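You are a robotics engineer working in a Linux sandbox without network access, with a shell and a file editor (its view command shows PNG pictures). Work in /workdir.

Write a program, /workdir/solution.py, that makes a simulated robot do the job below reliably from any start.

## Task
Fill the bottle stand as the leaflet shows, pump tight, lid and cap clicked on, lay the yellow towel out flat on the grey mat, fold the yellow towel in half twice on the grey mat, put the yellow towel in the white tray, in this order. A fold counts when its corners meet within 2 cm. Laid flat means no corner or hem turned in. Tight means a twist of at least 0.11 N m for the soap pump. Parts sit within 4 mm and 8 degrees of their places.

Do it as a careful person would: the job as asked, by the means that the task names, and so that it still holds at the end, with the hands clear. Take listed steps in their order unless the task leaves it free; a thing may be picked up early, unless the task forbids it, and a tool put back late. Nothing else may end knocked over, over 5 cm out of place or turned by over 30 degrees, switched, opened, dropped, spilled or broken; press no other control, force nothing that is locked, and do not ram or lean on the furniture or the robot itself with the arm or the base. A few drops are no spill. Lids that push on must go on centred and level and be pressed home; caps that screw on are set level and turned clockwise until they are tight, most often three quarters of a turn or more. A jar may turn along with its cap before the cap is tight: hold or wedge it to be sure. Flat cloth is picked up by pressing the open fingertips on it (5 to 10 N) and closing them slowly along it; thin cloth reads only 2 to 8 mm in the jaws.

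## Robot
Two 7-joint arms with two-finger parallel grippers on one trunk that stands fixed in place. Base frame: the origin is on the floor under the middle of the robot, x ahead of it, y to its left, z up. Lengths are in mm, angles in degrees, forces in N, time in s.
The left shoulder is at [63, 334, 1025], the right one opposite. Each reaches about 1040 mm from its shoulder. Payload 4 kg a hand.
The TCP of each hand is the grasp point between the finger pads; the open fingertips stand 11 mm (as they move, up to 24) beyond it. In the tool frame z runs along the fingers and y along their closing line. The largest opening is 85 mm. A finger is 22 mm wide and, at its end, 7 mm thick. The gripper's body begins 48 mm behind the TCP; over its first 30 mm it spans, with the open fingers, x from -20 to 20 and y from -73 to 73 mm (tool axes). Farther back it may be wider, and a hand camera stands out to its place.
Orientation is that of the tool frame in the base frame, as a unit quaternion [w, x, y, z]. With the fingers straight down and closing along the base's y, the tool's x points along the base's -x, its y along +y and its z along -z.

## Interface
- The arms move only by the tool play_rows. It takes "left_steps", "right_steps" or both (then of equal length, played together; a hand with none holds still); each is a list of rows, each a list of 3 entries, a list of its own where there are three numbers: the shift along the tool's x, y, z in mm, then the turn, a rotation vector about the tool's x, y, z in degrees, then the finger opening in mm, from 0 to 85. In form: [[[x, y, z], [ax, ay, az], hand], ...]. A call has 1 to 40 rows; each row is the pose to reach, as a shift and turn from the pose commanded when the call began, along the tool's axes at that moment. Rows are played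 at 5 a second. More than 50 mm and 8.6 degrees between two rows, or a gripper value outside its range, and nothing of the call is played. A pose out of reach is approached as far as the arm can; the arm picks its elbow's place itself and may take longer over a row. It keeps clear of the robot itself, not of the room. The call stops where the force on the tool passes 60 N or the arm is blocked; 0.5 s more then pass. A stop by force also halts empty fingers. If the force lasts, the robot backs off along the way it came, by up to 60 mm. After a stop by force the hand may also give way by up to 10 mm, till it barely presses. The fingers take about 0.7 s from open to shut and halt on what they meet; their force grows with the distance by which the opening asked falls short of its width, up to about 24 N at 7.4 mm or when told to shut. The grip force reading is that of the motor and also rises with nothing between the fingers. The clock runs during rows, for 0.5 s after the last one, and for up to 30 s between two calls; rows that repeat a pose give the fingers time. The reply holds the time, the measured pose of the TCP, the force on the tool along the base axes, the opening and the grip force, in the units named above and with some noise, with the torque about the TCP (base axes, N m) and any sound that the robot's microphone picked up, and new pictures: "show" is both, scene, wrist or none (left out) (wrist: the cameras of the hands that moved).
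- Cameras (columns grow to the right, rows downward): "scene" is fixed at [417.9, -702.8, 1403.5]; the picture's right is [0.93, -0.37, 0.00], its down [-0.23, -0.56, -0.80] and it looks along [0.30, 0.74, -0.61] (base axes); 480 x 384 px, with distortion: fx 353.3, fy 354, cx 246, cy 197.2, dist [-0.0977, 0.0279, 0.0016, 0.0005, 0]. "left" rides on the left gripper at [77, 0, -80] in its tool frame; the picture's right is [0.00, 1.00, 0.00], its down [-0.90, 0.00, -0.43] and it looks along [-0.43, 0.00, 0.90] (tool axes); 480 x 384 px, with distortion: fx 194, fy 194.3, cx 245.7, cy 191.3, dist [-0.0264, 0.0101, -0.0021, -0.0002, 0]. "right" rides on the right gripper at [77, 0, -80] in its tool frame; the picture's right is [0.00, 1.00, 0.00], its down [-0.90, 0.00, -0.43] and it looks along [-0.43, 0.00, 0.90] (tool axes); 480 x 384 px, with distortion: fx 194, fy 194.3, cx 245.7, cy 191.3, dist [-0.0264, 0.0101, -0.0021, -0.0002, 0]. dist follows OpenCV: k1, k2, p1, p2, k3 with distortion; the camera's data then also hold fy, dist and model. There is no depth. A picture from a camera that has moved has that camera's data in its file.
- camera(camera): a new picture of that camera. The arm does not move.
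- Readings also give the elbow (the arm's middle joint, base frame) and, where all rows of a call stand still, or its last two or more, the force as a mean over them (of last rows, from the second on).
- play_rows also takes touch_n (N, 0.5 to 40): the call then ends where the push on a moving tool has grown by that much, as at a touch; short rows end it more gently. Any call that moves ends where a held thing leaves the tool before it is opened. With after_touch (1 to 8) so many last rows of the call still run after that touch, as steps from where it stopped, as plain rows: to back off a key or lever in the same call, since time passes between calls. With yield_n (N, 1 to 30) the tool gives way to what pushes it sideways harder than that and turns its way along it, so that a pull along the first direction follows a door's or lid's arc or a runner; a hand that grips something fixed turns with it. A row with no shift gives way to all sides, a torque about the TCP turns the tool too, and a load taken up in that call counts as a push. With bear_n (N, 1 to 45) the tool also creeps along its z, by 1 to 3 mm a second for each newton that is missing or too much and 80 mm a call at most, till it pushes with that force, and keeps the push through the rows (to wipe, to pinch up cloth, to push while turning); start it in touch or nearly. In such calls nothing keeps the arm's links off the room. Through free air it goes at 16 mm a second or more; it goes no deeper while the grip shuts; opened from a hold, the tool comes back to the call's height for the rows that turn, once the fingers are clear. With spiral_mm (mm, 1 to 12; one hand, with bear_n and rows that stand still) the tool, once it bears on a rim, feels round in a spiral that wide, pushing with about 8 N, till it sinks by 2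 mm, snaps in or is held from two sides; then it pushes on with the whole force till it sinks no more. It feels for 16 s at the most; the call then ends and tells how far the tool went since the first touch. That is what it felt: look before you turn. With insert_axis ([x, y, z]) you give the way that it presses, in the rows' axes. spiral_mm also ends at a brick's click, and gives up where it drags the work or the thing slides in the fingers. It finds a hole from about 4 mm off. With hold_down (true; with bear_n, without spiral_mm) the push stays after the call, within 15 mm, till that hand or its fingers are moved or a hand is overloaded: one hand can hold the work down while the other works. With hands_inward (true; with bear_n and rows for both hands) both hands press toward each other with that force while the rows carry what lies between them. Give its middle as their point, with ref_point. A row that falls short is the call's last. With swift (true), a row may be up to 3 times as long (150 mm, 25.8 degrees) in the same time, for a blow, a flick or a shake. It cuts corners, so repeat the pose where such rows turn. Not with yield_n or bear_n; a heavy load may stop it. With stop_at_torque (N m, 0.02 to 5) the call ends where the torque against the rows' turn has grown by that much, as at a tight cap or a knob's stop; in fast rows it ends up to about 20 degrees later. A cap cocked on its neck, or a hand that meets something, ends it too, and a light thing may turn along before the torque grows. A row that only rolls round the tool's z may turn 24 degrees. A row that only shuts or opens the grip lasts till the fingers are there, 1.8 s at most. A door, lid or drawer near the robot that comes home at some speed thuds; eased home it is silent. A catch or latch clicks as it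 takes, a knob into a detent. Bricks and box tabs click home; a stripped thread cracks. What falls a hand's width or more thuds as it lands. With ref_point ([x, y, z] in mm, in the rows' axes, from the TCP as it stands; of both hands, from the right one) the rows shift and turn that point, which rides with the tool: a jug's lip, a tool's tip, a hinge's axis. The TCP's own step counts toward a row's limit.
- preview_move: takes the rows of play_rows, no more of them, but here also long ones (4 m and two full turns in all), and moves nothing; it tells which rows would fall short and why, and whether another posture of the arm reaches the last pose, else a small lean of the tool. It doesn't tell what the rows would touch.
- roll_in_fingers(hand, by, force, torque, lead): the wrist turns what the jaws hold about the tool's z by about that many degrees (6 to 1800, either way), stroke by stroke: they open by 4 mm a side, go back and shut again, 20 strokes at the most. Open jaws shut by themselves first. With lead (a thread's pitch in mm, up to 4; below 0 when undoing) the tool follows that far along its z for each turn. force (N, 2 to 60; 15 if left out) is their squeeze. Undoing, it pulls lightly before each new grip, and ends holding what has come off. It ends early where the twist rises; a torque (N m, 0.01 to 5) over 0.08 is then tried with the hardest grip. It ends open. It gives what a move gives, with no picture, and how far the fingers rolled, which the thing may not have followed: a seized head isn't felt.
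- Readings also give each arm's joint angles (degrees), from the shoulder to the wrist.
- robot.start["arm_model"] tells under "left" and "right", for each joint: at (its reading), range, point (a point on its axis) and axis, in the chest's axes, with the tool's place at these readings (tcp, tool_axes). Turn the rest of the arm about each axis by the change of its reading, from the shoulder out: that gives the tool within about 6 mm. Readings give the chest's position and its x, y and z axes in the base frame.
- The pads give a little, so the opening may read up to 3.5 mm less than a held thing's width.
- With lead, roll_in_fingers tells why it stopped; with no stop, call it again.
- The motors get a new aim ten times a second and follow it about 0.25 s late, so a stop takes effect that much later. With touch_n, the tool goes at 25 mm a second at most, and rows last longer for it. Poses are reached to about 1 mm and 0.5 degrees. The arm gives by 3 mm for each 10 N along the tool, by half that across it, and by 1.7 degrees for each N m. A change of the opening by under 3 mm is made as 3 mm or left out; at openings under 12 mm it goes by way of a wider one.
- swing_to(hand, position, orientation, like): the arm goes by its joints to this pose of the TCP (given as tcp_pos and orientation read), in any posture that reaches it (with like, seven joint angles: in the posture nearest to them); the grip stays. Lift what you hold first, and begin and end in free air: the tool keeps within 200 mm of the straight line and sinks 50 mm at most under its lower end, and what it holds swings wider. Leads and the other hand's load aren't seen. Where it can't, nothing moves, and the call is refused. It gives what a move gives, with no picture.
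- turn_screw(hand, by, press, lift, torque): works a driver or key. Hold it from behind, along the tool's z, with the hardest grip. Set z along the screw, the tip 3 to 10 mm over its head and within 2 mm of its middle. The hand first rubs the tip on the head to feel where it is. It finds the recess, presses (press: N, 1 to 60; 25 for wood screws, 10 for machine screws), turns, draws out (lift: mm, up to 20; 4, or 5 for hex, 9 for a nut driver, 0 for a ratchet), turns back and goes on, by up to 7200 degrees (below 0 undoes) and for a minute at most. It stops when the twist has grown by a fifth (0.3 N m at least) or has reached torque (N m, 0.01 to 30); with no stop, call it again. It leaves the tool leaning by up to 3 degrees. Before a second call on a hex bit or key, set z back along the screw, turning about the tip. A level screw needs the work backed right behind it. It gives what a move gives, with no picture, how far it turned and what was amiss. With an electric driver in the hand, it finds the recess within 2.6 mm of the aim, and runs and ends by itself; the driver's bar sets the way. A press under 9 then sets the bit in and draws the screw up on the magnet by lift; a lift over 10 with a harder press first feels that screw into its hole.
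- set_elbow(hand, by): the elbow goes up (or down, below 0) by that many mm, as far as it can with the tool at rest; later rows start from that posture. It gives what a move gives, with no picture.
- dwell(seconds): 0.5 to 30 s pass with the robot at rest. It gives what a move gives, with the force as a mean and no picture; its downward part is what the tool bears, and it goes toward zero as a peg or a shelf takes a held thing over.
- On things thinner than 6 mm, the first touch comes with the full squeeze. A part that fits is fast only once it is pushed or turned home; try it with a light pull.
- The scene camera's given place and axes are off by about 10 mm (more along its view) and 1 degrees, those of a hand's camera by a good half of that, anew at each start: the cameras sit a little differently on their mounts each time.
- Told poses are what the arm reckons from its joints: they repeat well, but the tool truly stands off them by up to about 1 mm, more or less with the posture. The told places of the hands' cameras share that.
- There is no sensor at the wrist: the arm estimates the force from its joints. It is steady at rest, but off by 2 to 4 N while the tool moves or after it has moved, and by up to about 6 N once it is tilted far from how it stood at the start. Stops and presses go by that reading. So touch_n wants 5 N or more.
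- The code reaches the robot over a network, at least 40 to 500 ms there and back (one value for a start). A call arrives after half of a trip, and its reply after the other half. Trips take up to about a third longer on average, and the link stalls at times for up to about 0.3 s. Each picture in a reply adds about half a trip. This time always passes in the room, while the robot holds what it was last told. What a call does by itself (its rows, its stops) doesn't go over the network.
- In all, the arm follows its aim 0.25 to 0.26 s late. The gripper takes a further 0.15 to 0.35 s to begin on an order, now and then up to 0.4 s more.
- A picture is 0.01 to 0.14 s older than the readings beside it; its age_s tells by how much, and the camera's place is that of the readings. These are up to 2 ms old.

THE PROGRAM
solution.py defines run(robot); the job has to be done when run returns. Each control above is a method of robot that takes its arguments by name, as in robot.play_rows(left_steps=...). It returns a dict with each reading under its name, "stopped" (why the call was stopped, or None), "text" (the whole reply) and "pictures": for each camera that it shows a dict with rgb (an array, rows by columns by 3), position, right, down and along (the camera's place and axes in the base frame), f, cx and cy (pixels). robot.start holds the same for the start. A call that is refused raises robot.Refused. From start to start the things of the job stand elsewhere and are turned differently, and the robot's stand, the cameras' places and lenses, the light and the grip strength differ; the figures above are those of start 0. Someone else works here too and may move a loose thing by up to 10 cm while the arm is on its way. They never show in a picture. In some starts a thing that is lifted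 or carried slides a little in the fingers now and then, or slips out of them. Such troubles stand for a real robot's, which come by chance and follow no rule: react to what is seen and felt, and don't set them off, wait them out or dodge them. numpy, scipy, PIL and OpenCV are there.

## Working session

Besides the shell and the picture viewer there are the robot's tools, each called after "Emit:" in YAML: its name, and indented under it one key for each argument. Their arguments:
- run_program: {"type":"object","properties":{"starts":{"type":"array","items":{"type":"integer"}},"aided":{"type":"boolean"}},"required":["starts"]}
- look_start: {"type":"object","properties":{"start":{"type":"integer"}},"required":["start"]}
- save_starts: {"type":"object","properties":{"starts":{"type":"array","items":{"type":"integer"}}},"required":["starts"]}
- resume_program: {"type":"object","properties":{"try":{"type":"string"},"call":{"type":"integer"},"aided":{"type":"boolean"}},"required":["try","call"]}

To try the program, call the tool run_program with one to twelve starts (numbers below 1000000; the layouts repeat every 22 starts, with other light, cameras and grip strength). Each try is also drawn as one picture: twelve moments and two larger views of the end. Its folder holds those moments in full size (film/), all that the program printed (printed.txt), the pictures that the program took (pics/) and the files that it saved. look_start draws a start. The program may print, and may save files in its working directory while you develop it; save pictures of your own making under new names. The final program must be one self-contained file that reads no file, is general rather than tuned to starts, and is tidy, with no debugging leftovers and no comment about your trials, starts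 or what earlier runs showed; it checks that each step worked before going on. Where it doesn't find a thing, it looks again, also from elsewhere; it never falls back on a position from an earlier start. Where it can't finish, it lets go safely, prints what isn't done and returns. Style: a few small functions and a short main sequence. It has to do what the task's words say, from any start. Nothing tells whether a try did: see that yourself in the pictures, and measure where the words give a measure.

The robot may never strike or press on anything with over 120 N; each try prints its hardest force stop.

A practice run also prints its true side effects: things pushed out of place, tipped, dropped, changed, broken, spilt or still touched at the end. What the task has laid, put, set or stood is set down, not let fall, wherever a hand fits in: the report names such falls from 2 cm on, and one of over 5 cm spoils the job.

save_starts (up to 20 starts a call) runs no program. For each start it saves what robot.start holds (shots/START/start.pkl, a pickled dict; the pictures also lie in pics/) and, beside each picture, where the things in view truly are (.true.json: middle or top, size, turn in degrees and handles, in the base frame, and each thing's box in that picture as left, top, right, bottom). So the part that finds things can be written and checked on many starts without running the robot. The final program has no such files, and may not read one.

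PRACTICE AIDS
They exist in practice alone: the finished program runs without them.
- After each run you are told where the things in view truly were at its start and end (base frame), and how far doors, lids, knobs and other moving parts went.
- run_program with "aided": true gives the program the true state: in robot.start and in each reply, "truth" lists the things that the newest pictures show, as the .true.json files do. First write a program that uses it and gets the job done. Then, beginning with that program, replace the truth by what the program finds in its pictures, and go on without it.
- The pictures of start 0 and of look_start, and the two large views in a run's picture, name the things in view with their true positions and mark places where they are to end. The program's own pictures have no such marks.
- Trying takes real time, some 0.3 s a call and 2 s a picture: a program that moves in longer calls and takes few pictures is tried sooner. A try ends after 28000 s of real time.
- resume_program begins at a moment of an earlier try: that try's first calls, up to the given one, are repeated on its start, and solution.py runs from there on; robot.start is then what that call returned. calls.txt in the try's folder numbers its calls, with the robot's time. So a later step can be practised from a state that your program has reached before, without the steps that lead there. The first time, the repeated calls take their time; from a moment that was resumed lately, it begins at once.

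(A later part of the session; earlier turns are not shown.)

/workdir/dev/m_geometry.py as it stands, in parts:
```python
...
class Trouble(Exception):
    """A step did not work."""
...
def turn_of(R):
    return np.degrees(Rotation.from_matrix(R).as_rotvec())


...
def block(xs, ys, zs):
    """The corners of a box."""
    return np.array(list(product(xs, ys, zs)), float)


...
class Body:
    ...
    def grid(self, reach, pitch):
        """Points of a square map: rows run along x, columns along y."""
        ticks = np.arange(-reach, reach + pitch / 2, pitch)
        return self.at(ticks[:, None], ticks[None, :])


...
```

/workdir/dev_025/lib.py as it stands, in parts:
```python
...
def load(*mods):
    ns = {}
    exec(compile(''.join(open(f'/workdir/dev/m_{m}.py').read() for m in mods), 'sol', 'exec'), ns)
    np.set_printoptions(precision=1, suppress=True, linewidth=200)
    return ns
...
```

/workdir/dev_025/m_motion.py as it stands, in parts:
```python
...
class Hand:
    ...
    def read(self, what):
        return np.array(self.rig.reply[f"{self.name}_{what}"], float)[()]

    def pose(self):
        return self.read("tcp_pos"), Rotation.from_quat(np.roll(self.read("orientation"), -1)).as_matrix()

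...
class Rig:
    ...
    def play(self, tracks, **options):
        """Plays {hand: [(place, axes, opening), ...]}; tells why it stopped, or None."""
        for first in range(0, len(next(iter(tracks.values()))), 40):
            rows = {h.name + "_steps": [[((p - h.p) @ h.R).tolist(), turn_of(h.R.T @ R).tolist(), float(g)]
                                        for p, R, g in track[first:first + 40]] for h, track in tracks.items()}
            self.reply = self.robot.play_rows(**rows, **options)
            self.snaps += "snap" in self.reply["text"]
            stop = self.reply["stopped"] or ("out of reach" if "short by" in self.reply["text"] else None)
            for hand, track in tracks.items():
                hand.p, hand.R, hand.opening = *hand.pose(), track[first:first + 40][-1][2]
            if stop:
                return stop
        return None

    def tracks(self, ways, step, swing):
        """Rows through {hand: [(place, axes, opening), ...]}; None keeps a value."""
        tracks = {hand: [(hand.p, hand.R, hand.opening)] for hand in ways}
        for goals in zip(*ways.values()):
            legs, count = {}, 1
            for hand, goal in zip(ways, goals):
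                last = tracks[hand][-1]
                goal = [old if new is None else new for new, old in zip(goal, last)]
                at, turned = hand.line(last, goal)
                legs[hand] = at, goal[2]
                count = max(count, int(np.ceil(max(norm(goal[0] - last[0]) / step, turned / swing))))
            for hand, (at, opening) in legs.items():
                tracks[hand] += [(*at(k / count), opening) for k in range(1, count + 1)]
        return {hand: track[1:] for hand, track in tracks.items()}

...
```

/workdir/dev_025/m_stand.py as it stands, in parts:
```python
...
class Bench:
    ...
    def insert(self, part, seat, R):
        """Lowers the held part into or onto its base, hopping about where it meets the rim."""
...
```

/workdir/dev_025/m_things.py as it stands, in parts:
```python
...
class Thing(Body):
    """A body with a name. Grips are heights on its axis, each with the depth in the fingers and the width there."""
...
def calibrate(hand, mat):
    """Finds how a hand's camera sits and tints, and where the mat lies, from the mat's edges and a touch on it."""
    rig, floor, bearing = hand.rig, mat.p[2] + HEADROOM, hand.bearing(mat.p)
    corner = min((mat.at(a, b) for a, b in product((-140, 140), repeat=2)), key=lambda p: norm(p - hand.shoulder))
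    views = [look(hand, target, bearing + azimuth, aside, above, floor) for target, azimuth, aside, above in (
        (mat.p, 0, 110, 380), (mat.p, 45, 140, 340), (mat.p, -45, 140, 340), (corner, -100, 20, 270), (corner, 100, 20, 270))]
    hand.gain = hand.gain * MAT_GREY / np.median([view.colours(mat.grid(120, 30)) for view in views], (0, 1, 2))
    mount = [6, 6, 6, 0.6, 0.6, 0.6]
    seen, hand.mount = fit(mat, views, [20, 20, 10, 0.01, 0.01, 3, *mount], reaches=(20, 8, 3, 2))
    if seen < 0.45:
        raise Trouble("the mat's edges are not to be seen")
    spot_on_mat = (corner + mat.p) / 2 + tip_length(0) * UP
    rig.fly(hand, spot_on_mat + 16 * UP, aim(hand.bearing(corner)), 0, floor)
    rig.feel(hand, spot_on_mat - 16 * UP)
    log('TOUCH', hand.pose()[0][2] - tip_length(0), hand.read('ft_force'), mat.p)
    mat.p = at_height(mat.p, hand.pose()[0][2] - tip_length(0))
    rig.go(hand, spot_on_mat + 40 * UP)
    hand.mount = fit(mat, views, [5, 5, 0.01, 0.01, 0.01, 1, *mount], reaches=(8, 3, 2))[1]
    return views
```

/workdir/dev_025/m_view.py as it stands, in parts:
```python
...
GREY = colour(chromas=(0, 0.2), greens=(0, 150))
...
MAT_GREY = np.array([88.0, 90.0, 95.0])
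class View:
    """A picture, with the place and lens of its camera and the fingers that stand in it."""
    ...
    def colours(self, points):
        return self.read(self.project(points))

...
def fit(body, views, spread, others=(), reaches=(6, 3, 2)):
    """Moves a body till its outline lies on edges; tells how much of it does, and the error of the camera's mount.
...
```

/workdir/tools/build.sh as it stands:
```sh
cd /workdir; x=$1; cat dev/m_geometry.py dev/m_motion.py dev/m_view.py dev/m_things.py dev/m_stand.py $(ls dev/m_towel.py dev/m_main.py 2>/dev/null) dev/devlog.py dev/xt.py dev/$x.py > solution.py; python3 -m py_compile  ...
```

```bash
cd /workdir; sed -n 1,250p dev/m_stand.py
```

```text
# ---------------------------------------------------------------- the bottle stand

STANDING = [3, 3, 0.01, 0.01, 0.01, 5]
LOOSE = [3, 3, 3, 4, 4, 4]
SPARE, RUN_IN = 16.0, 36.0
STROKE, SLIP, NOZZLE_PLAY, THREAD, PITCH = 70, 30, 42, 720, 3.0
HOPS = [0 * UP] + [radius * toward(a + 15 * radius) for radius in (2, 4) for a in range(0, 360, 60)]
Seat = namedtuple("Seat", "base offset entry slack turns")


def place_of(seat):
    return seat.base.place(np.array(seat.offset, float))


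def make_things():
    """The stand, its parts and the pump's holder. Labels, slots and nozzle point along -x."""
    nozzle = block(np.linspace(-33.7, -5, 6), (-3.2, 3.2), (37.5, 43))
    return (Thing("bottle stand", [(block((-35.8, 35.8), (-101, 101), (0, 26)), WOOD)], sides=2),
            Thing("soap bottle", [(block((-25.8, 25.8), (-25.8, 25.8), (0, 88.5)), PINK), (drum((11.8, 88.5), (11.8, 103)), PINK)],
                  [(68, 14, 52)], label=(76, 44, 68), sides=4),
            Thing("freshener jar", [(drum((26.7, 0), (26.7, 45.5)), GREEN), (drum((21.2, 45.5), (21.2, 54.3)), GREEN)],
                  [(36, 9, 53)], label=(86, 24, 40)),
            Thing("gargle bottle", [(drum((20.6, 0), (20.6, 59.5), (11, 68.5)), DARK), (drum((13.7, 76), (13.7, 87.3)), WHITE)],
                  [(50, 12, 41)], label=(120, 29, 51)),
            Thing("dosing cap", [(drum((16.6, 0), (16.5, 24)), BLUE)], [(14, 8, 34)]),
            Thing("vented lid", [(drum((26.2, 0), (26.6, 18)), WHITE)], [(11, 7, 53)]),
            Thing("soap pump", [(drum((15.5, 0), (15.5, 18)), WHITE), (drum((11, 34), (11, 44)), WHITE), (nozzle, WHITE),
                                (drum((4.5, 18), (4.5, 34), step=45), WHITE),
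                                (drum(*((2.5, z) for z in np.linspace(-77, 0, 8)), step=45), WHITE)],
                  [(12, 6, 31), (-22, 6, 5), (-42, 6, 5)], sides=1),
            Thing("pump holder", [(drum((29, 0), (29, 8)), STEEL), (drum((11, 8), (11, 102)), STEEL)]))


def turn_to_label(bottle, views, others):
    """Turns a bottle's model about its axis till its label lies where the views show it."""
    span, low, high = bottle.label
    side, azimuths = bottle.solids[0], np.arange(0, 360, 2)
    outward = np.array([toward(a) for a in azimuths])
    reach = outward @ side.normals.T / np.where(abs(side.normals[:, 2]) < 0.1, -side.offsets, np.inf)
    normals = side.normals[reach.argmax(1)] @ bottle.R.T
    points = bottle.place(outward / reach.max(1)[:, None] + np.linspace(low, high, 7)[:, None, None] * UP)
    votes = weights = 0.0
    for view in views:
        weight = (np.clip((unit(view.position - points) * normals).sum(-1) - 0.12, 0, 1) ** 2 * view.shows(points, others)).mean(0)
        seen = view.colours(points)
        paper = (PAPER(seen) & ~side.colour(seen)).mean(0) > 0.4
        votes, weights = votes + weight * np.where(paper, 1, -1), weights + weight
    turns = np.arange(0, 360, 90 if bottle.sides else 2) + 0.0
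    covered = abs(wrap(azimuths - 180 - turns[:, None])) < span / 2
    bottle.R = bottle.R @ turn(turns[(covered @ (votes / (weights + 0.01))).argmax()] * UP)


def turn_to_slots(lid, views):
    """Turns the lid's model till its slots lie on the dark stripes."""
    along, across = np.meshgrid(np.linspace(-12, 12, 9), np.arange(-10.5, 11, 3.5))
    stripes = np.stack([along, across, np.full_like(along, 18)], -1)
    turns = [lid.R @ turn(azimuth * UP) for azimuth in range(0, 180, 2)]
    lid.R = max(turns, key=lambda R: sum(view.colours(lid.p + stripes @ R.T).mean((1, 2)) @ [3, -4, 3, -4, 3, -4, 3] for view in views))


def turn_to_nozzle(pump, views):
    """Turns the upright pump's model till its nozzle lies where the views show it."""
    out, aside = np.meshgrid(np.linspace(18, 31, 6), (-8, -1.5, 1.5, 8))
    lines = np.stack([-out, aside, np.full_like(out, 41)], -1)
    turns = [pump.R @ turn(azimuth * UP) for azimuth in range(0, 360, 3)]
    pump.R = max(turns, key=lambda R: sum(WHITE(view.colours(pump.p + lines @ R.T)).mean(1) @ [-2, 3, 3, -2] for view in views))
    fit(pump, views, [1, 1, 1, 0.01, 0.01, 5], reaches=(4, 2, 2))


def grasps(part):
    """Ways to hold a part as it rests: place and axes of the tool in the part's axes, width, and which grip it is."""
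    if part.upright():
        ways = [aim(azimuth, tilt) for azimuth in range(0, 360, 90 if part.sides == 4 else 15) for tilt in (0, 10, 20, 32, -10, -20, -32)]
    else:
        azimuth = wrap(heading(part.R[2]))
        azimuth -= wrap(azimuth, 90) if part.sides == 4 else 0
        ways = [aim(azimuth + 90 + 90 * side, side * tilt) for side in (1, -1) for tilt in (0, 15, 30, 45, 52, 60, 68, 80, 90, 100, 115, 130)]
    own = part.moved(np.zeros(3), np.eye(3)).points()
    for (number, (height, depth, width)), R in product(enumerate(part.grips[:1] if part.upright() else part.grips), ways):
        p = height * UP - (tip_length(width) - depth) * R[:, 2]
        if Body(finger_solids(width + 6), p, R).gap(own) > 1:
            yield p, R, width, number


def leaflet(foot, R):
    """The room that the leaflet takes as it leans back from its foot."""
    return Body([Solid(np.r_[block((0, 310), (-230, 230), [-5]), block((142, 310), (-230, 230), [260])])], foot, R)


def gap_between(first, second):
    return min(first.gap(second.points()), second.gap(first.points()))


def find_stand(stand, hand, mat, views, others=()):
    """Finds the stand in the views, or else in new ones from round the mat."""
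    table, views = mat.p[2] - MAT_THICKNESS, list(views)
    for side in (90, 60, -90, 0, None):
        if find(stand, views, frame(mat.p, 0).grid(640, 5.0), stand.rests(table), others, STANDING) > 0.25:
            return face_away(stand, 180)
        if side is not None:
            target = mat.place(320 * toward(side))
            views += [look(hand, target, hand.bearing(target) + azimuth, 140, 340, table + HEADROOM + 10) for azimuth in (-30, 30)]
    raise Trouble("the bottle stand is not to be seen")


class Bench:
    """The bottle stand, the things about it and the hand that works there."""

    def __init__(self, rig, mat, views):
        self.rig, self.mat, self.hold, self.done = rig, mat, None, set()
        self.things = self.stand, self.soap, self.jar, self.gargle, self.cap, self.lid, self.pump, self.holder = make_things()
        find_stand(self.stand, rig.nearest(mat.p), mat, views)
        self.hand = rig.nearest(self.stand.p)
        self.table = mat.p[2] - MAT_THICKNESS
        self.seats = {self.jar: Seat(self.stand, (0, -2.5, 6), 20, 8, [0]),
                      self.gargle: Seat(self.stand, (0, -69, 6), 20, 8, [0]),
                      self.soap: Seat(self.stand, (0, 65, 6), 20, 8, [0]),
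                      self.pump: Seat(self.soap, (0, 0, 94.5), 86, 14, [0]),
                      self.lid: Seat(self.jar, (0, 0, 47), 8, 2.5, [0, 180]),
                      self.cap: Seat(self.gargle, (0, 0, 68), 20, 4, range(0, 360, 15))}
        self.rack = Seat(self.holder, (0, 0, 88), 92, 40, range(-150, 181, 30))

    def seat_of(self, part):
        return place_of(self.seats[part])

    def others(self, *left_out):
        return [thing for thing in self.things if thing.p is not None and thing not in left_out]

    def obstacles(self, *left_out):
        """The other things, and the leaflet that leans back behind the stand."""
        return self.others(*left_out) + [leaflet(self.stand.at(88, 0), self.stand.R)]

    def look(self, target, azimuth, aside, above):
        return look(self.hand, target, self.hand.bearing(target) + azimuth, aside, above, self.table + HEADROOM + 10)

    # Seeing

    def confirm(self, thing, views):
        """Fits a thing near where it was; tells whether it is there."""
        p, R = thing.p, thing.R
        seen = fit(thing, views, STANDING if thing.R[2, 2] > 0.9999 and thing is not self.pump else LOOSE, self.others(thing))[0]
        log('CONFIRM', thing.name, f'{seen:.2f}', thing.p - p, turn_of(thing.R @ R.T))
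        if seen < 0.3 or norm(thing.p - p) > 12:
            thing.p, thing.R = p, R
            return False
        return True

    def check_unmoved(self, thing, view):
        """Makes sure that a view does not gainsay where a thing is thought to be; tells where it shows it."""
        twin, others = thing.moved(thing.p, thing.R), self.others(thing)
        if sum(len(outline(twin, solid, view, others)[0]) for solid in twin.solids) < 30:
            return thing
        seen = fit(twin, [view], STANDING, others)[0]
        log('UNMOVED', thing.name, f'{seen:.2f}', twin.p - thing.p)
        if seen < 0.25 or norm(twin.p - thing.p) > 6.5:
            raise Trouble(f"the {thing.name} has moved")
        return twin if seen > 0.6 and norm(twin.p - thing.p) < 3.5 else thing

    def search(self, thing, views, least):
        """Finds a thing anew by at least that share of its outline: standing or lying on the table or, after a fall, on the stand."""
        grid = frame(self.stand.at(-110, 0), 0).grid(400, 4.0)
        choices = [(self.table, 0, STANDING)]
        if thing in self.seats:
            seat, top = self.seat_of(thing)[2] if self.seats[thing].base.p is not None else self.table, self.table + 26
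            choices += [(self.table + 5, 90, LOOSE), (seat, 0, LOOSE), (top, 0, LOOSE), (seat, 22, LOOSE), (top, 90, LOOSE)]
        if thing is self.pump:
            choices[:2] = choices[1], (self.table + 10, 0, [3, 3, 3, 1, 1, 8])
        best, others = (least, None, thing.R), self.obstacles(thing, thing is self.pump and self.holder)
        for floor, tilt, spread in choices:
            seen = find(thing, views, grid, thing.rests(floor, tilt), others, spread)
            best = max(best, (seen, thing.p, thing.R), key=lambda found: found[0])
            if seen > 0.5:
                break
        seen, thing.p, thing.R = best
        if thing.p is not None and thing.p[2] < self.table + 1 and abs(self.mat.local(thing.p)[:2]).max() < MAT_SIZE / 2:
            thing.p = at_height(thing.p, self.mat.p[2])
        log('SEARCH', thing.name, f'{seen:.2f}', thing.p, thing.R[:, 0] * 100, thing.R[:, 2] * 100)

    def survey(self):
        """Finds all things, looking from more places while one is missing."""
        views, middle = [], self.stand.at(-110, 40)
        for least, places in ((0.5, [(0, 0, 0, 70, 370), (0, 0, 60, 180, 290), (0, 0, -60, 180, 290)]),
                              (0.28, [(0, 160, 0, 40, 300), (0, -160, 0, 40, 300), (80, 0, 0, 20, 300)])):
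            views += [self.look(middle + self.stand.R @ (ahead, left, 0), *way) for ahead, left, *way in places]
            before = self.stand.moved(self.stand.p, self.stand.R)
            if not self.confirm(self.stand, views):
                find_stand(self.stand, self.hand, self.mat, views, self.others(self.stand))
            for thing in self.things[1:]:
                if thing in self.done:
                    thing.p, thing.R = self.stand.place(before.local(thing.p)), self.stand.R @ before.R.T @ thing.R
                elif thing is self.holder and self.pump.p is not None and self.pump.upright() and self.pump.p[2] < self.table + 95:
                    thing.p = at_height(self.pump.p, self.table)
                elif thing.p is None or not self.confirm(thing, views):
                    self.search(thing, views, least)
            if len(self.others()) == len(self.things):
                return

    def inspect(self, thing):
        """Takes a close look at a thing from three sides and finds its front; near its seat, sees to its base too."""
        for _ in range(3):
            if thing.p is not None:
                views = [self.look(thing.points().mean(0), side, 150, 200) for side in (-100, 0, 100)]
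                near = thing in self.seats and norm(thing.p - self.seat_of(thing)) < 15
                if self.confirm(thing, views):
                    if near:
                        self.confirm(self.seats[thing].base, views)
                    if thing.label:
                        turn_to_label(thing, views, self.others(thing))
                    elif thing is self.lid:
                        turn_to_slots(thing, views)
                    elif thing is self.pump and thing.upright():
                        turn_to_nozzle(thing, views)
                    report(self.rig.robot, self, 'inspect', [thing])
                    return
            self.survey()
        raise Trouble(f"the {thing.name} is not to be seen")

    def sits(self, part):
        """Whether a part is on its seat, level and the right way round."""
        facing = heading(part.R[:, 0]) - heading(self.stand.R[:, 0])
        return (norm(part.p - self.seat_of(part)) < 7 and angle_between(part.R[:, 2], UP) < 8
                and (part in (self.pump, self.cap) or min(abs(wrap(facing - a)) for a in self.seats[part].turns) < 4.5))

    # Planning

    def rate(self, p, R, opening, rise, obstacles):
        """How well the hand gets to a pose from above: 1 is with ease, under 0 not at all."""
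        ease = -1 if abs(R[2, 1]) > 0.15 else min(self.hand.ease(q, R, 25) for q in (p, p + rise * UP))
        if ease <= 0:
            return -1.0
        points = hand_points(p, R, opening)
        column = np.concatenate([points - back * R[:, 2] + up * UP for back, up in ((0, 0), (18, 0), (RUN_IN, 0), (RUN_IN, 25), (RUN_IN, 55))])
        column = column[column[:, 2] < max(points[:, 2].min() + 1, self.table + HEADROOM)]
        gap = min(body.gap(column) for body in obstacles)
        return min(0.8, 2 * ease, (gap - 1) / 7, (points[:, 2].min() - self.table - 1) / 1.5) - 0.002 * angle_between(R[:, 2], -UP)

    def rates(self, part, holds, p, R, rise):
        obstacles = [body for body in self.obstacles(part) if body.gap(p) < 200] + [part.moved(p, R)]
        return np.array([self.rate(p + R @ place, R @ axes, width + SPARE, rise, obstacles) for place, axes, width, _ in holds])

    def stopovers(self, part, R):
        """Poses on the mat, clear of other things and at a handy distance, for a part that has these axes."""
        places = self.mat.grid(88, 22).reshape(-1, 3)
        near = [min(other.gap(place + 20 * UP) for other in self.others(part)) for place in places]
        place = places[np.argmin(abs(norm((places - self.hand.shoulder)[:, :2]) - 600) + 5 * np.maximum(0, 150 - np.array(near))
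                                 + 0.3 * norm(places - self.stand.p))]
        for azimuth in range(0, 360, 30):
            axes = turn(azimuth * UP) @ (R if part is self.pump else np.eye(3))
```

```bash
cd /workdir; sed -n 250,490p dev/m_stand.py
```

```text
            axes = turn(azimuth * UP) @ (R if part is self.pump else np.eye(3))
            shape = part.moved(np.zeros(3), axes).points()
            yield place - at_height(shape.mean(0), shape[:, 2].min()), axes

    def plan(self, part):
        """A grasp that takes a part to its seat, or else to a handier pose in the holder or on the mat: grasp, place, axes, seat."""
        holds, own = list(grasps(part)), part.moved(np.zeros(3), np.eye(3))
        goals = [(seat, self.stand.R @ turn(a * UP), (seat is self.rack) * (0.2 + abs(a) / 2000))
                 for seat in [self.seats[part]] + [self.rack] * (part is self.pump and self.holder.p is not None) for a in seat.turns]
        now = self.rates(part, holds, part.p, part.R, 30)
        usable = np.array([number == 0 and not (part is self.pump and own.hides(place + axes @ self.hand.camera, np.array([-83 * UP]), 0.0)[0])
                           for place, axes, _, number in holds])
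        seated = np.array([np.where(usable, self.rates(part, holds, place_of(seat) + 5 * UP, R, seat.entry + 5), -1) for seat, R, _ in goals])
        detours = np.array([[detour] for *_, detour in goals])
        direct = np.minimum(now, seated) - detours
        which, hold = np.unravel_index(direct.argmax(), direct.shape)
        seat, R, _ = goals[which]
        best = direct.max(), holds[hold], place_of(seat), R, seat
        if best[0] < 0.35 and not (part is self.pump and part.upright()):
            for place, R in self.stopovers(part, part.R):
                there = self.rates(part, holds, place, R, 30)
                onward = (np.minimum(there, seated) - detours).max() if part.upright() or part is self.pump else 1.0
                score = min(np.minimum(now, there).max(), onward) - 0.2
                if score > best[0]:
                    best = score, holds[np.minimum(now, there).argmax()], place, R, None
        log('PLAN', part.name, f'{best[0]:.2f} direct {direct.max():.2f} now {now.max():.2f} seat {seated[0].max():.2f}', best[4] and best[4].base.name, best[1][3],
            'pick', part.R @ best[1][1][:, 0] * 100, part.R @ best[1][1][:, 2] * 100, 'put', best[3] @ best[1][1][:, 0] * 100, best[3] @ best[1][1][:, 2] * 100)
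        if best[0] < -0.15:
            raise Trouble(f"there is no way to take hold of the {part.name}")
        return best[1:]

    # Handling

    def follow_hand(self, part):
        part.p, part.R = self.hand.p + self.hand.R @ self.hold[0], self.hand.R @ self.hold[1]

    def tool_for(self, p, R):
        """The pose of the tool that has the held part at this one."""
        axes = R @ self.hold[1].T
        return p - axes @ self.hold[0], axes

    def pick(self, part, grasp):
        hand, rig, (place, axes, width, _) = self.hand, self.rig, grasp
        p, R = part.place(place), part.R @ axes
        start = p - RUN_IN * R[:, 2]
        over = start + max(0, part.points()[:, 2].max() + 12 - hand_points(start, R, width + SPARE)[:, 2].min()) * UP
        rig.fly(hand, over, hand.within_reach(over, R), 85, self.table + HEADROOM + 30)
        self.check_unmoved(part, photograph(hand))
        rig.follow({hand: [(q, hand.within_reach(q, R), width + SPARE) for q in (over, over, start, start)]}, step=15)
        rig.go(hand, start, R)
        if rig.feel(hand, p, 8.0) > 3:
            raise Trouble(f"the fingers met something at the {part.name}")
        rig.go(hand, opening=0)
        log('GRIP', part.name, hand.read('width'), hand.read('grip_force'), hand.read('ft_force'), hand.pose()[0] - p)
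        if abs(hand.read("width") - width + 0.5) > 3:
            raise Trouble(f"the fingers missed the {part.name}")
        p, R = hand.p, hand.R
        middle = (part.at(0, 0, place[2]) - p) @ R
        self.hold = (part.p - p) @ R - (0, middle[1], 0), R.T @ part.R

    def carry(self, part, p, R):
        """Takes the held part to a pose, nowhere higher than it must go to clear the table and the other things."""
        hand, obstacles, goal = self.hand, self.obstacles(part), self.tool_for(p, R)

        def clear(place, axes):
            axes = hand.within_reach(place, axes)
            load, points = part.moved(place + axes @ self.hold[0], axes @ self.hold[1]), hand_points(place, axes, hand.read("width"))
            return (min(load.points()[:, 2].min() - 10, points[:, 2].min()) > self.table + 6
                    and all(min(body.gap(points), gap_between(body, load)) > 9 for body in obstacles if body.gap(place) < 200))

        at, turned = hand.line((hand.p, hand.R), goal)
        poses = [at(share) for share in np.linspace(0, 1, 2 + int(max(norm(goal[0] - hand.p) / 20, turned / 5)))]
        heights = [next((z for z in hand.p[2] + np.arange(6, 300, 8) if clear(at_height(q, z), axes)), hand.p[2] + 300) for q, axes in poses]
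        way = [(at_height(q, z), axes) for (q, axes), z in zip(poses, ndimage.maximum_filter1d(heights, 3))]
        self.rig.follow({hand: [(q, hand.within_reach(q, axes), None) for q, axes in way] + [(*goal, None)] * 2}, step=25)
        self.follow_hand(part)

    def let_go(self):
        hand, self.hold = self.hand, None
        self.rig.go(hand, opening=min(85, hand.read("width") + SPARE))
        clear = hand.p - RUN_IN * hand.R[:, 2]
        way = chain([hand.p, clear, at_height(clear, max(clear[2] + 20, self.table + HEADROOM + 30))], 4)
        self.rig.follow({hand: [(p, hand.within_reach(p, hand.R), None) for p in way]})

    def set_down(self, part, p, R):
        """Puts the held part on a free place."""
        self.carry(part, p + 18 * UP, R)
        self.rig.feel(self.hand, self.hand.p - 24 * UP)
        part.p, part.R = p, R
        self.let_go()

    def sight_slide(self, part):
        """Sees how far the part has slid in the fingers; gives the view."""
        self.follow_hand(part)
        view, twin = photograph(self.hand), part.moved(part.p, part.R)
        seen = fit(twin, [view], [0.01, 0.01, 6, 0.01, 0.01, 0.01], self.others(part), (14, 6, 3))[0]
        log('SLIDE', part.name, f'{seen:.2f}', twin.p - part.p); report(self.rig.robot, self, 'held', [part])
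        if seen > 0.15:
            part.p, self.hold = twin.p, ((twin.p - self.hand.p) @ self.hand.R, self.hold[1])
        return view

    def insert(self, part, seat, R):
        """Lowers the held part into or onto its base, hopping about where it meets the rim."""
        hand, rig, base = self.hand, self.rig, seat.base
        self.carry(part, place_of(seat) + (seat.entry + 14) * UP, R)
        base.p = self.check_unmoved(base, self.sight_slide(part)).p
        p, height = place_of(seat), seat.entry + 9
        for hop in HOPS:
            rig.follow({hand: [(at_height(hand.p, hand.p[2] + 3 * bool(hop.any())), None, None),
                               (*self.tool_for(p + hop + height * UP, R), None)]}, step=10)
            rig.go(hand, *self.tool_for(p + hop + (height - 1) * UP, R))
            rig.feel(hand, hand.p - (height + 8) * UP)
            self.follow_hand(part)
            log('INSERT', part.name, part.p - p, turn_of(part.R @ R.T), hand.read('ft_force'))
            if part.p[2] > p[2] + 2:
                rig.press(hand, 8)
                self.follow_hand(part)
                log('PRESS', part.name, part.p - p, hand.read('ft_force'))
            if part.p[2] > p[2] + seat.slack and not hop.any():
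                self.sight_slide(part)
            if part.p[2] < p[2] + seat.slack:
                part.p, part.R = at_height(part.p, p[2]), R
                return self.let_go()
            height = part.p[2] - p[2] + 9
        rig.go(hand, *self.tool_for(at_height(part.p, p[2] + seat.entry + 14), R), step=10)
        raise Trouble(f"the {part.name} does not go home")

    def park(self, part, rested):
        """Frees the hand after a mishap; a part that it still holds is put down as it rested before."""
        if self.hold:
            self.rig.play({self.hand: [(self.hand.p, self.hand.R, 0)] * 5})
        if not self.hold or self.hand.read("width") < 2:
            self.let_go()
        elif part is self.pump and rested[2, 2] > 0.9:
            self.insert(part, self.rack, rested)
        else:
            hold = [(-self.hold[0] @ self.hold[1], self.hold[1].T, self.hand.read("width"), 0)]
            self.set_down(part, *max(self.stopovers(part, rested), key=lambda pose: self.rates(part, hold, *pose, 30)[0]))

    def bring(self, part):
        """Takes a part to its seat, by way of the mat if need be, till it is seen to sit there."""
        self.inspect(self.seats[part].base)
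        for _ in range(9):
            self.inspect(part)
            if self.sits(part):
                return self.done.add(part)
            before = part.p, part.R
            grasp, p, R, seat = self.plan(part)
            try:
                self.pick(part, grasp)
                if seat:
                    self.insert(part, seat, R)
                else:
                    self.set_down(part, p, R)
            except Trouble as trouble:
                print(f"Trying again: {trouble}.")
                log('TROUBLE', trouble)
                part.p, part.R = before
                with suppress(Trouble):
                    self.park(part, before[1])
                part.p = None
                self.survey()
        raise Trouble(f"the {part.name} does not get to its place")

    def click(self, part):
        """Sets a lid or cap on and presses it with the shut fingers till it is heard to snap."""
        hand, rig, snaps = self.hand, self.rig, self.rig.snaps
        self.bring(part)
        top = part.at(0, 0, part.local(part.points())[:, 2].max())
        poses = [(top - tip_length(0) * R[:, 2], R) for R in (aim(azimuth, tilt) for azimuth in range(0, 360, 15) for tilt in (0, 5, 10, 20))]
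        p, R = max(poses, key=lambda pose: self.rate(*pose, 0, 30, self.obstacles(part, self.seats[part].base)))
        rig.fly(hand, p + 20 * UP, hand.within_reach(p + 20 * UP, R), 0, self.table + HEADROOM + 30)
        rig.go(hand, p + 8 * UP, R)
        rig.feel(hand, p - 8 * UP)
        log('TOP', part.name, (hand.p + tip_length(0) * hand.R[:, 2])[2] - self.table - 6, hand.read('ft_force'), R[:, 2])
        for force in (16, 24, 32, 42):
            rig.press(hand, force, 6)
            log('TOP', force, rig.snaps - snaps, (hand.p + tip_length(0) * hand.R[:, 2])[2] - self.table - 6, hand.read('ft_force'))
            if rig.snaps > snaps:
                break
        rig.go(hand, hand.p + 45 * UP, step=10)
        self.let_go()

    def stroke(self, by):
        """Turns the pump's collar by up to that many degrees, the fingers clear of the nozzle even if they slip; tells how far."""
        hand, rig, pump = self.hand, self.rig, self.pump
        bearing, (height, depth, width) = hand.bearing(pump.p), pump.grips[0]

        def pose(azimuth, tilt):
            R = aim(bearing + azimuth, tilt)
            return self.soap.at(0, 0, 92 + height) - (tip_length(width) - depth) * R[:, 2], R

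        tilt = max(range(0, 36, 3), key=lambda t: min(0.15, *(hand.ease(*pose(a, t)) for a in (-STROKE, 0, STROKE))))
        nozzle = heading(pump.R[:, 0]) - bearing
        first = min((a for a in range(-STROKE, STROKE + 1) if all(abs(wrap(nozzle - a + slip, 180)) < NOZZLE_PLAY for slip in (0, SLIP))),
                    key=lambda a: abs(a + by / 2))
        last, (p, R) = np.clip(first + by, -STROKE, STROKE), pose(first, tilt)
        if norm(hand.p - p) > 45:
            rig.fly(hand, p + 50 * UP, hand.within_reach(p + 50 * UP, R), 85, self.table + HEADROOM + 30)
            rig.follow({hand: [(q, hand.within_reach(q, R), None) for q in np.linspace(p + 40 * UP, p, 4)]})
        else:
            back = (pose(a, tilt) for a in np.linspace(wrap(heading(hand.R[:, 0]) - bearing), first, 8))
            rig.follow({hand: [(q + 6 * UP, axes, 85) for q, axes in back]})
        rig.go(hand, p, R)
        rig.go(hand, opening=0)
        log('STROKE', by, tilt, first, 'nozzle', wrap(heading(pump.R[:, 0])), hand.read('width'), hand.read('ft_force'), hand.p - p)
        if abs(hand.read("width") - width) > 3:
            raise Trouble("the fingers missed the pump's collar")
        start, azimuths = hand.R, np.r_[first, first, np.linspace(first, last, 2 + int(abs(last - first) / 4.5)), last]
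        stop = rig.play({hand: [(*pose(a, tilt), 0) for a in azimuths]}, bear_n=8, insert_axis=(-UP @ hand.R).tolist(), stop_at_torque=0.6)
        turned = turn_of(hand.R @ start.T)[2]
        log('TURNED', turned, bool(stop), hand.read('ft_force'), hand.read('torque').tolist(), hand.p - p)
        pump.R = turn(turned * UP) @ pump.R
        pump.p = pump.p + PITCH * turned / 360 * UP
        rig.go(hand, opening=85)
        log('OPENED', hand.read('torque').tolist())
        return turned

    def turn_pump(self, by):
        """Turns the pump stroke by stroke and looks at it; tells how far the fingers turned and how far it lags behind them."""
        turned = 0.0
        with suppress(Trouble):
            for _ in range(16):
                if abs(by - turned) > 2.5:
                    turned += self.stroke(by - turned)
        self.let_go()
        reckoned = self.pump.R
        self.inspect(self.pump)
        log('LAG', turned, turn_of(self.pump.R @ reckoned.T)[2], self.pump.p - self.seat_of(self.pump))
        return turned, turn_of(self.pump.R @ reckoned.T)[2]

    def tighten(self):
        """Sets the pump on with its nozzle to the front, where the thread ends too, and screws it down till its collar slips in the grip."""
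        self.bring(self.pump)
        left = THREAD + 0.75 * SLIP
        for _ in range(14):
            turned, lag = self.turn_pump(-max(left, SLIP))
            left += turned + lag
            if lag > 0.4 * SLIP and self.pump.p[2] < self.seat_of(self.pump)[2] - 4:
                return
        raise Trouble("the pump does not get tight")
```

```bash
cd /workdir; cat tools/fa.py; cat tools/tw.py; ls runs | sed 's/_start.*//' | uniq -c | tail -8; grep -v '^#' runs/026_start35/log.txt | head -20; sed -n 1,12p dev/lib.py
```

```text
import sys,json,glob,numpy as np
run=sys.argv[1]; tags=sys.argv[2].split(',')
f=lambda c:str(np.asarray(c).round().astype(int).tolist()).replace(' ','')
R={}
for p in glob.glob(f'/workdir/runs/{run}_start*/log.txt'):
    st=p.split('start')[1].split('/')[0]; w=held=''
    for l in open(p):
        if l.startswith('PINCH'): w='/'.join(x.split(': ')[1] for x in l.strip()[7:-1].split(', '))
        if l[:3] in ('F1 ','F2 ','F3 '): R.setdefault(l[:2],[]).append((json.loads(l[3:]),st,w))
for tag in tags:
    for d,st,w in sorted(R.get(tag,[]),key=lambda r:(r[0]['v'],r[1],r[0]['n'])):
        b,a=np.array(d['before']),np.array(d['after']); h=f"{d['v']} {st}:{d['n']} w{w}"
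        if tag=='F1': print(h,'len',f([b[1,1]-b[0,1],b[3,1]-b[2,1],b[0,0]-b[2,0],b[1,0]-b[3,0]]),'res',f(a[2:]-a[:2]),'fix',f((a-b)[:2,:2]))
        if tag=='F2': print(h,'S',d['spread'],'pre',f([b[1]-b[0],b[2]-b[3]])[:],'res',f(a[1:]-a[0]),'base',f((a-b)[0,:2]),'seen',f(d['seen']))
        if tag=='F3': print(h,'' if d['ok'] else 'MISS',d['spread'],f((b[1:]-b[0])[:,:2]),'d',f(((a[1:]-a[0])-(b[1:]-b[0]))[:,:2]),'z',f(a[:,2]),'off',f(d['off']),'top',int(d['top']-744),f(d['size']))
import sys, re, json
run = sys.argv[1]
for st in sys.argv[2:]:
    out = []
    for l in open(f'/workdir/runs/{run}_start{st}/log.txt'):
        w = l.split()
        if not w: continue
        if w[0] == 'TRIAL': out.append(f'\n T{w[1]}@{float(w[2]):.0f}')
        elif w[0] == 'SEEN': out.append(f'[{w[1]}:{w[2]}]')
        elif w[0] == 'PLAN' and w[1] in ('lay','drag','fold','tray'): out.append(w[1][0].upper())
        elif w[0] == 'PINCH': out.append('(' + ','.join(re.findall(r'[\d.]+', l)) + ')')
        elif w[0] == 'TROUBLE': out.append('!' + ' '.join(w[1:])[-18:] + '!')
        elif w[0][:6] == 'UNFOLD': out.append('U' + w[0][-1] + ''.join(w[1:3]).replace('.0',''))
        elif w[0] in ('F1', 'F2', 'F3'):
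            d = json.loads(l[3:]); out.append(f"{w[0]}{d.get('v','')}={d.get('spread','')}".replace(' ', ''))
        elif w[0].startswith('Traceback'): out.append('CRASH')
    print('==', st, ' '.join(out).replace('] ',']').replace(' (','(').replace(' [','['))
      3 019
     12 020
     12 021
     12 022
      1 023
      1 024
     12 025
     12 026
TOUCH 743.12 [-0.9 -0.6  0.9] [714.7  89.1 743.8]
MAT [714.7  89.1 743.1] -0.02 [-4.8, 2.56, 5.82, -0.24, -0.2, 0.04] [1.02, 0.99, 0.98]
Traceback (most recent call last):
  File "solution.py", line 1726, in run
    try: job(robot, rig)
         ~~~^^^^^^^^^^^^
  File "solution.py", line 1842, in job
    mat, B = begin(robot, rig)
             ~~~~~^^^^^^^^^^^^
  File "solution.py", line 1735, in begin
    views += calibrate(hand, mat); rig.fly(hand, *hand.rest, 85, mat.p[2] + 190)
             ~~~~~~~~~^^^^^^^^^^^
  File "solution.py", line 682, in calibrate
    raise Trouble("the mat's edges are not to be seen")
<run_path>.Trouble: the mat's edges are not to be seen

import glob, json, pickle, sys, os, types
import numpy as np
from scipy.spatial.transform import Rotation
def load(*mods):
    ns = {}
    exec(compile(''.join(open(f'/workdir/dev/m_{m}.py').read() for m in mods), 'sol', 'exec'), ns)
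    np.set_printoptions(precision=1, suppress=True, linewidth=200)
    return ns
def shot(n):
    s = pickle.load(open(f'/workdir/shots/{n}/start.pkl', 'rb'))
    T = {}
    for cam in ('scene', 'left', 'right'):
```

```bash
cd /workdir; python3 tools/fa.py 024 F3 2>&1 | head -60
```

```text
(no output)
```

```bash
cd /workdir; python3 tools/fa.py 022 F3 2>&1 | head -40; sed -n 12,30p dev/lib.py
cat > /tmp/cal.py <<'E'
import sys; sys.path.insert(0,'/workdir/dev')
from lib import *
globals().update(load('geometry','motion','view','things'))
import types
def views_of(run, cam):
    out=[]
    for f in sorted(glob.glob(f'/workdir/runs/{run}/v/*_{cam}.pkl'))[:5]:
        d=pickle.load(open(f,'rb')); st=d['state']
        hand=types.SimpleNamespace(gain=np.ones(3),mount=np.zeros(6),read=lambda w,st=st:st[f'{cam}_{w}'],pose=lambda st=st:(np.array(st[cam+'_tcp_pos']),Rotation.from_quat(np.roll(st[cam+'_orientation'],-1)).as_matrix()))
        out.append(View(d['pic'],hand))
    return out
for run in ('026_start35','026_start3'):
  for cam in ('left','right'):
    V=views_of(run,cam)
    half=190
    mat=Thing("grey mat", [(block((-half, half), (-half, half), (-4, 0)), GREY)], sides=4); mat.p=np.array([714.7,89.1,743.1]); mat.R=np.eye(3)
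    print(run,cam,np.median([v.colours(mat.grid(120,30)) for v in V],(0,1,2)), np.percentile([v.colours(mat.grid(120,30)) for v in V],(10,25,75),(0,1,2)).tolist(), [float(GREY(v.colours(mat.grid(170,10))).mean().round(2)) for v in V])
    print(fit(mat,V,[20,20,10,0.01,0.01,3,6,6,6,.6,.6,.6],reaches=(20,8,3,2)),mat.p)
E
python3 /tmp/cal.py
```

```text
as 0:141 w10.8  [21, 55] [[10,-2],[13,-9],[-4,3]] d [[16,-38],[27,-30],[32,-28]] z [3,9,13,23] off [-5,1] top 38 [177,155,161,150]
as 14:148 w15.6 MISS [24, 24] [[8,3],[16,-4],[-1,13]] d [[0,0],[0,0],[0,0]] z [3,15,19,30] off [8,-2] top 51 [155,150,123,161]
as 14:232 w15.6 MISS [24, 24] [[8,3],[16,-4],[-1,13]] d [[0,0],[0,0],[0,0]] z [3,15,19,30] off [8,-2] top 51 [155,150,125,162]
au 14:190 w15.6 MISS [24, 24] [[8,3],[16,-4],[-1,13]] d [[0,0],[0,0],[0,0]] z [3,15,19,30] off [8,-2] top 51 [155,150,125,162]
au 2:142 w8.4  [21, 63] [[0,2],[4,5],[-12,-9]] d [[54,-23],[58,-20],[62,-10]] z [4,4,13,16] off [-11,22] top 40 [171,146,175,163]
au 5:172 w16.0 MISS [47, 47] [[1,7],[1,11],[-28,38]] d [[0,0],[0,0],[-1,0]] z [3,8,13,4] off [-8,-6] top 46 [147,140,171,169]
au 8:169 w9.2  [25, 113] [[-12,16],[-7,17],[-19,17]] d [[9,0],[117,-5],[121,3]] z [2,4,10,7] off [-22,-36] top 52 [206,223,164,196]
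bs 14:160 w15.6 MISS [24, 24] [[8,3],[16,-4],[-1,13]] d [[0,0],[0,0],[0,0]] z [3,15,19,30] off [8,-2] top 51 [154,150,125,162]
bs 3:123 w11.5  [18, 209] [[6,-3],[7,-10],[-9,0]] d [[4,-1],[196,-44],[195,-35]] z [3,13,9,15] off [-15,-43] top 34 [259,209,187,188]
bs 5:192 w16.0 MISS [47, 47] [[1,7],[1,11],[-28,38]] d [[0,0],[0,0],[0,0]] z [3,8,13,4] off [-8,-6] top 46 [149,143,169,167]
bu 13:106 w13.5  [10, 31] [[9,1],[3,8],[-1,0]] d [[-2,11],[16,15],[22,23]] z [3,15,14,24] off [-2,25] top 51 [135,143,159,164]
bu 14:202 w15.6 MISS [24, 24] [[8,3],[16,-4],[-1,13]] d [[0,0],[0,0],[0,0]] z [3,15,19,30] off [8,-2] top 51 [154,149,124,162]
cs 14:172 w15.6 MISS [24, 24] [[8,3],[16,-4],[-1,13]] d [[0,0],[0,0],[0,0]] z [3,15,19,30] off [8,-2] top 51 [155,150,123,161]
cs 16:142 w13.3  [18, 14] [[5,-2],[14,-12],[-3,-12]] d [[-3,3],[-4,1],[4,8]] z [5,16,16,22] off [-11,8] top 30 [162,151,152,145]
cs 5:164 w16.0  [33, 47] [[1,6],[3,10],[-24,24]] d [[0,1],[-2,1],[-4,14]] z [3,8,13,4] off [-8,-6] top 46 [155,143,164,166]
cu 14:130 w15.6 MISS [24, 24] [[8,3],[16,-4],[-1,13]] d [[0,0],[0,0],[0,0]] z [3,15,19,30] off [8,-2] top 51 [154,149,124,161]
cu 14:214 w15.6 MISS [24, 24] [[8,3],[16,-4],[-1,13]] d [[0,0],[0,0],[0,0]] z [3,15,19,30] off [8,-2] top 51 [155,149,124,161]
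ds 14:196 w15.6 MISS [24, 24] [[8,3],[16,-4],[-1,13]] d [[0,0],[0,0],[0,0]] z [3,15,19,30] off [8,-2] top 51 [155,150,124,161]
ds 16:172 w12.9  [45, 67] [[11,44],[24,32],[13,37]] d [[34,-15],[39,-8],[38,-12]] z [3,6,24,35] off [4,11] top 50 [140,138,138,160]
ds 8:124 w7.1  [13, 11] [[3,3],[6,-3],[-7,-6]] d [[-2,3],[0,12],[4,16]] z [3,8,23,30] off [2,11] top 55 [146,130,142,164]
du 14:154 w15.6 MISS [24, 24] [[8,3],[16,-4],[-1,13]] d [[0,0],[0,0],[0,0]] z [3,15,19,30] off [8,-2] top 51 [154,150,123,160]
du 5:147 w16.4 MISS [33, 33] [[2,6],[5,9],[-18,28]] d [[-1,0],[-2,1],[-6,-4]] z [3,9,14,13] off [-3,13] top 47 [145,142,158,154]
du 7:151 w7.5  [15, 116] [[2,9],[8,6],[-7,8]] d [[113,-29],[106,-13],[117,-6]] z [3,6,11,14] off [-16,5] top 43 [229,159,197,169]
es 13:121 w25.7  [31, 58] [[7,12],[19,23],[21,23]] d [[1,12],[28,11],[25,7]] z [17,26,36,45] off [2,4] top 58 [122,155,159,162]
es 14:124 w15.6  [15, 24] [[2,1],[13,-9],[1,-9]] d [[6,2],[3,5],[-2,22]] z [3,15,19,30] off [8,-2] top 51 [151,150,129,159]
es 14:208 w15.6 MISS [24, 24] [[8,3],[16,-4],[-1,13]] d [[0,0],[0,0],[0,0]] z [3,15,19,30] off [8,-2] top 51 [155,150,124,162]
es 5:178 w16.0 MISS [47, 47] [[1,7],[1,11],[-29,38]] d [[0,0],[0,0],[1,0]] z [3,8,13,4] off [-8,-6] top 46 [149,144,169,166]
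eu 14:166 w15.6 MISS [24, 24] [[8,3],[16,-4],[-1,13]] d [[0,0],[0,0],[0,0]] z [3,15,19,30] off [8,-2] top 51 [155,150,124,162]
eu 8:139 w18.1  [11, 21] [[1,6],[6,9],[-3,10]] d [[-3,13],[-5,10],[-4,10]] z [10,15,27,33] off [6,4] top 65 [137,118,152,160]
fs 14:136 w15.6 MISS [24, 24] [[8,3],[16,-4],[-1,13]] d [[0,0],[0,0],[0,0]] z [3,15,19,30] off [8,-2] top 51 [155,151,124,161]
fs 14:220 w15.6 MISS [24, 24] [[8,3],[16,-4],[-1,13]] d [[0,0],[0,0],[0,0]] z [3,15,19,30] off [8,-2] top 51 [155,150,125,161]
fs 5:141 w16.4  [27, 33] [[1,4],[0,4],[-25,12]] d [[1,2],[5,5],[7,16]] z [3,9,14,13] off [-3,13] top 47 [159,150,156,157]
fs 8:154 w20.0  [21, 25] [[-2,19],[1,19],[-7,20]] d [[-10,-3],[-8,-2],[-12,-3]] z [3,3,12,14] off [1,2] top 55 [138,145,161,152]
fu 14:178 w15.6 MISS [24, 24] [[8,3],[16,-4],[-1,13]] d [[0,0],[0,0],[0,0]] z [3,15,19,30] off [8,-2] top 51 [155,150,124,161]
gs 14:184 w15.6 MISS [24, 24] [[8,3],[16,-4],[-1,13]] d [[0,0],[0,0],[0,0]] z [3,15,19,30] off [8,-2] top 51 [156,150,123,161]
gu 14:142 w15.6 MISS [24, 24] [[8,3],[16,-4],[-1,13]] d [[0,0],[0,0],[0,0]] z [3,15,19,30] off [8,-2] top 51 [155,151,123,160]
gu 14:226 w15.6 MISS [24, 24] [[8,3],[16,-4],[-1,13]] d [[0,0],[0,0],[0,0]] z [3,15,19,30] off [8,-2] top 51 [155,150,125,162]
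gu 16:157 w17.8  [14, 45] [[2,1],[10,-11],[1,-4]] d [[9,43],[14,43],[12,41]] z [5,6,15,21] off [11,6] top 43 [158,135,147,156]
gu 5:184 w16.0 MISS [47, 47] [[1,7],[1,11],[-28,38]] d [[0,0],[0,0],[0,0]] z [3,8,13,4] off [-8,-6] top 46 [148,142,170,168]
    for cam in ('scene', 'left', 'right'):
        for t in json.load(open(f'/workdir/shots/{n}/pics/000_{cam}.true.json'))['things']:
            T.setdefault(t['name'], {}).update(t)
    return s, T
def pics(run):
    out = {}
    for l in open(f'/workdir/runs/{run}/log.txt'):
        if l.startswith('PIC'):
            _, n, cam, tag = l.rstrip().split(' ', 3)
            out[cam, tag] = f'/workdir/runs/{run}/v/{int(n):03d}_{cam}.pkl'
    return out
def pk(f): return pickle.load(open(f, 'rb'))
class FakeHand:
    def __init__(s, name, state, mount=np.zeros(6), gain=np.ones(3)): s.name, s.state, s.mount, s.gain = name, state, mount, gain
    def read(s, w): return np.array(s.state[f'{s.name}_{w}'], float)
    def pose(s): return s.read('tcp_pos'), Rotation.from_quat(np.roll(s.read('orientation'), -1)).as_matrix()
def view_of(ns, f, mount=np.zeros(6), gain=np.ones(3)):
    d = pk(f); v = ns['View'](d['pic'], None if d['cam'] == 'scene' else FakeHand(d['cam'], d['state'], mount, gain)); v.truth = d['truth']; v.file = f
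    return v
026_start35 left [ 85.3  96.5 107.1] [[77.91855010986329, 88.49273376464843, 96.80451354980468], [81.5059814453125, 92.71853637695312, 102.36409759521484], [89.48065185546875, 101.4919204711914, 112.7891616821289]] [0.99, 0.98, 0.99, 1.0, 0.98]
(np.float64(0.24830699774266365), array([ 3.5,  2. , -6.9, -0.1,  0.3,  0.1])) [715.6  90.2 745.4]
026_start35 right [86.8 90.9 97. ] [[81.02068786621093, 84.8598388671875, 90.71626586914063], [83.89163970947266, 87.91924285888672, 94.0], [94.0944595336914, 98.72077941894531, 105.22053527832031]] [1.0, 0.99, 1.0, 1.0, 1.0]
(np.float64(0.9095354523227384), array([-4.7,  2.9,  5.3, -0.2, -0.2,  0. ])) [714.7  89.1 743.8]
026_start3 left [107.4 108.2 112.1] [[97.96900177001953, 98.5169906616211, 101.08746337890625], [103.42656707763672, 104.33780670166016, 107.97877502441406], [111.67008209228516, 112.71414947509766, 116.70140075683594]] [1.0, 1.0, 1.0, 1.0, 1.0]
(np.float64(0.9610983981693364), array([ 3.2,  1. ,  0.5,  0.3, -0.1,  0.5])) [712.9  89.3 745.6]
026_start3 right [95.5 94.6 96.2] [[86.76360168457032, 85.54913177490235, 86.50476837158203], [91.23421478271484, 90.1573715209961, 91.37397766113281], [99.93701171875, 98.84353637695312, 100.70769500732422]] [1.0, 1.0, 1.0, 1.0, 1.0]
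(np.float64(0.9203539823008849), array([ 2.2, -1. , -7.9, -0.2, -0.6,  0.2])) [716.  88. 743.]
```

```bash
cd /workdir; python3 - <<'E'
import re
p='dev/m_things.py'; s=open(p).read()
s=s.replace("""    hand.gain = hand.gain * MAT_GREY / np.median([view.colours(mat.grid(120, 30)) for view in views], (0, 1, 2))
""","""    tint = MAT_GREY / np.median([view.colours(mat.grid(120, 30)) for view in views], (0, 1, 2))
    hand.gain = hand.gain * tint
    for view in views:
        view.rgb *= tint
""")
open(p,'w').write(s)
p='dev/m_motion.py'; s=open(p).read()
old=s[s.index("        for first in range(0, len(next(iter(tracks.values()))), 40):"):s.index("    def tracks(self")]
new='''        for first in range(0, max(1, len(next(iter(tracks.values()))) - 1), 39):
            rows = {h.name + "_steps": [[((p - h.p) @ h.R).tolist(), turn_of(h.R.T @ R).tolist(), float(g)]
                                        for p, R, g in track[first:first + 40]] for h, track in tracks.items()}
            try:
                self.reply = self.robot.play_rows(**rows, **options)
            except self.robot.Refused as refusal:
                raise Trouble(f"a move was refused: {refusal}") from refusal
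            self.snaps += "snap" in self.reply["text"]
            stop = self.reply["stopped"] or ("out of reach" if "short by" in self.reply["text"] else None)
            for hand, track in tracks.items():
                hand.p, hand.R, hand.opening = *hand.pose(), track[first:first + 40][-1][2]
            if stop:
                return stop
        return None

'''
s=s.replace(old,new); open(p,'w').write(s)
E
sed -i 's/    print(fit(mat,V/    t=MAT_GREY\/np.median([v.colours(mat.grid(120,30)) for v in V],(0,1,2))\n    for v in V: v.rgb*=t\n    print(fit(mat,V/' /tmp/cal.py; python3 /tmp/cal.py | grep -v start; grep -n REFUSED -B3 runs/026_start32/log.txt | cut -c1-420 | tail -12
```

```text
(np.float64(0.9343891402714932), array([ 3.4,  1.5, -6.5, -0.1,  0.2,  0.2])) [715.6  90.4 744.9]
(np.float64(0.9195121951219513), array([-4.8,  2.8,  5.4, -0.2, -0.2,  0. ])) [714.7  89.1 743.6]
(np.float64(0.9565217391304348), array([ 3.3,  1. ,  0.6,  0.3, -0.1,  0.5])) [712.9  89.3 745.5]
(np.float64(0.918141592920354), array([ 2.2, -1. , -7.9, -0.2, -0.6,  0.2])) [716.  88. 743.]
68:REFUSED swing_to it found no way there; nothing moved
69-#56 t=128.6 rt=181 play_rows {} | r n=20 p=[384.8, -564.1, 1037.8] w=44.5 gf=0.0 F=[0.1, 1.6, 2.2] Tz=-0.07 q=[-18, 6, 20, 102, -3, 62, 4]
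70:REFUSED swing_to it found no way there; nothing moved
71-#57 t=129.6 rt=182 play_rows {} | r n=2 p=[389.7, -562.8, 1084.8] w=44.5 gf=0.1 F=[-1.4, 0.5, 1.1] Tz=0.02 q=[-18, 5, 20, 95, -2, 70, 2]
72:REFUSED swing_to it found no way there; nothing moved
73-#58 t=130.7 rt=184 play_rows {} | r n=2 p=[387.8, -564.3, 1135.0] w=44.5 gf=0.1 F=[2.0, 1.2, 0.5] Tz=-0.04 q=[-18, 4, 20, 87, -2, 79, 2]
74:REFUSED swing_to it found no way there; nothing moved
--
93-#74 t=167.8 rt=276 play_rows {} | l n=3 p=[826.3, -38.1, 780.2] w=3.2 gf=42.7 F=[-4.3, 0.0, 1.9] Tz=0.15 q=[30, 79, 48, 27, -66, 60, 40] | r n=3 p=[634.3, -33.0, 785.7] w=3.2 gf=43.2 F=[3.6, -0.3, 0.4] Tz=-0.07 q=[14, 65, -37, 56, 36, 69, 134]
94-PINCH {'right': 3.2, 'left': 3.2}
95-#75 t=176.5 rt=327 play_rows {} | l n=40 p=[675.4, 68.1, 978.0] w=3.6 gf=42.7 F=[-19.6, -20.8, 3.0] Tz=0.13 q=[36, 59, 59, 36, -51, 97, -5] | r n=40 p=[550.8, -25.5, 981.0] w=3.6 gf=43.3 F=[21.0, 21.4, -1.3] Tz=0.59 q=[36, 38, 10, 64, -7, 76, -68]
96:REFUSED play_rows row 1 steps farther than a row can; nothing moved
```

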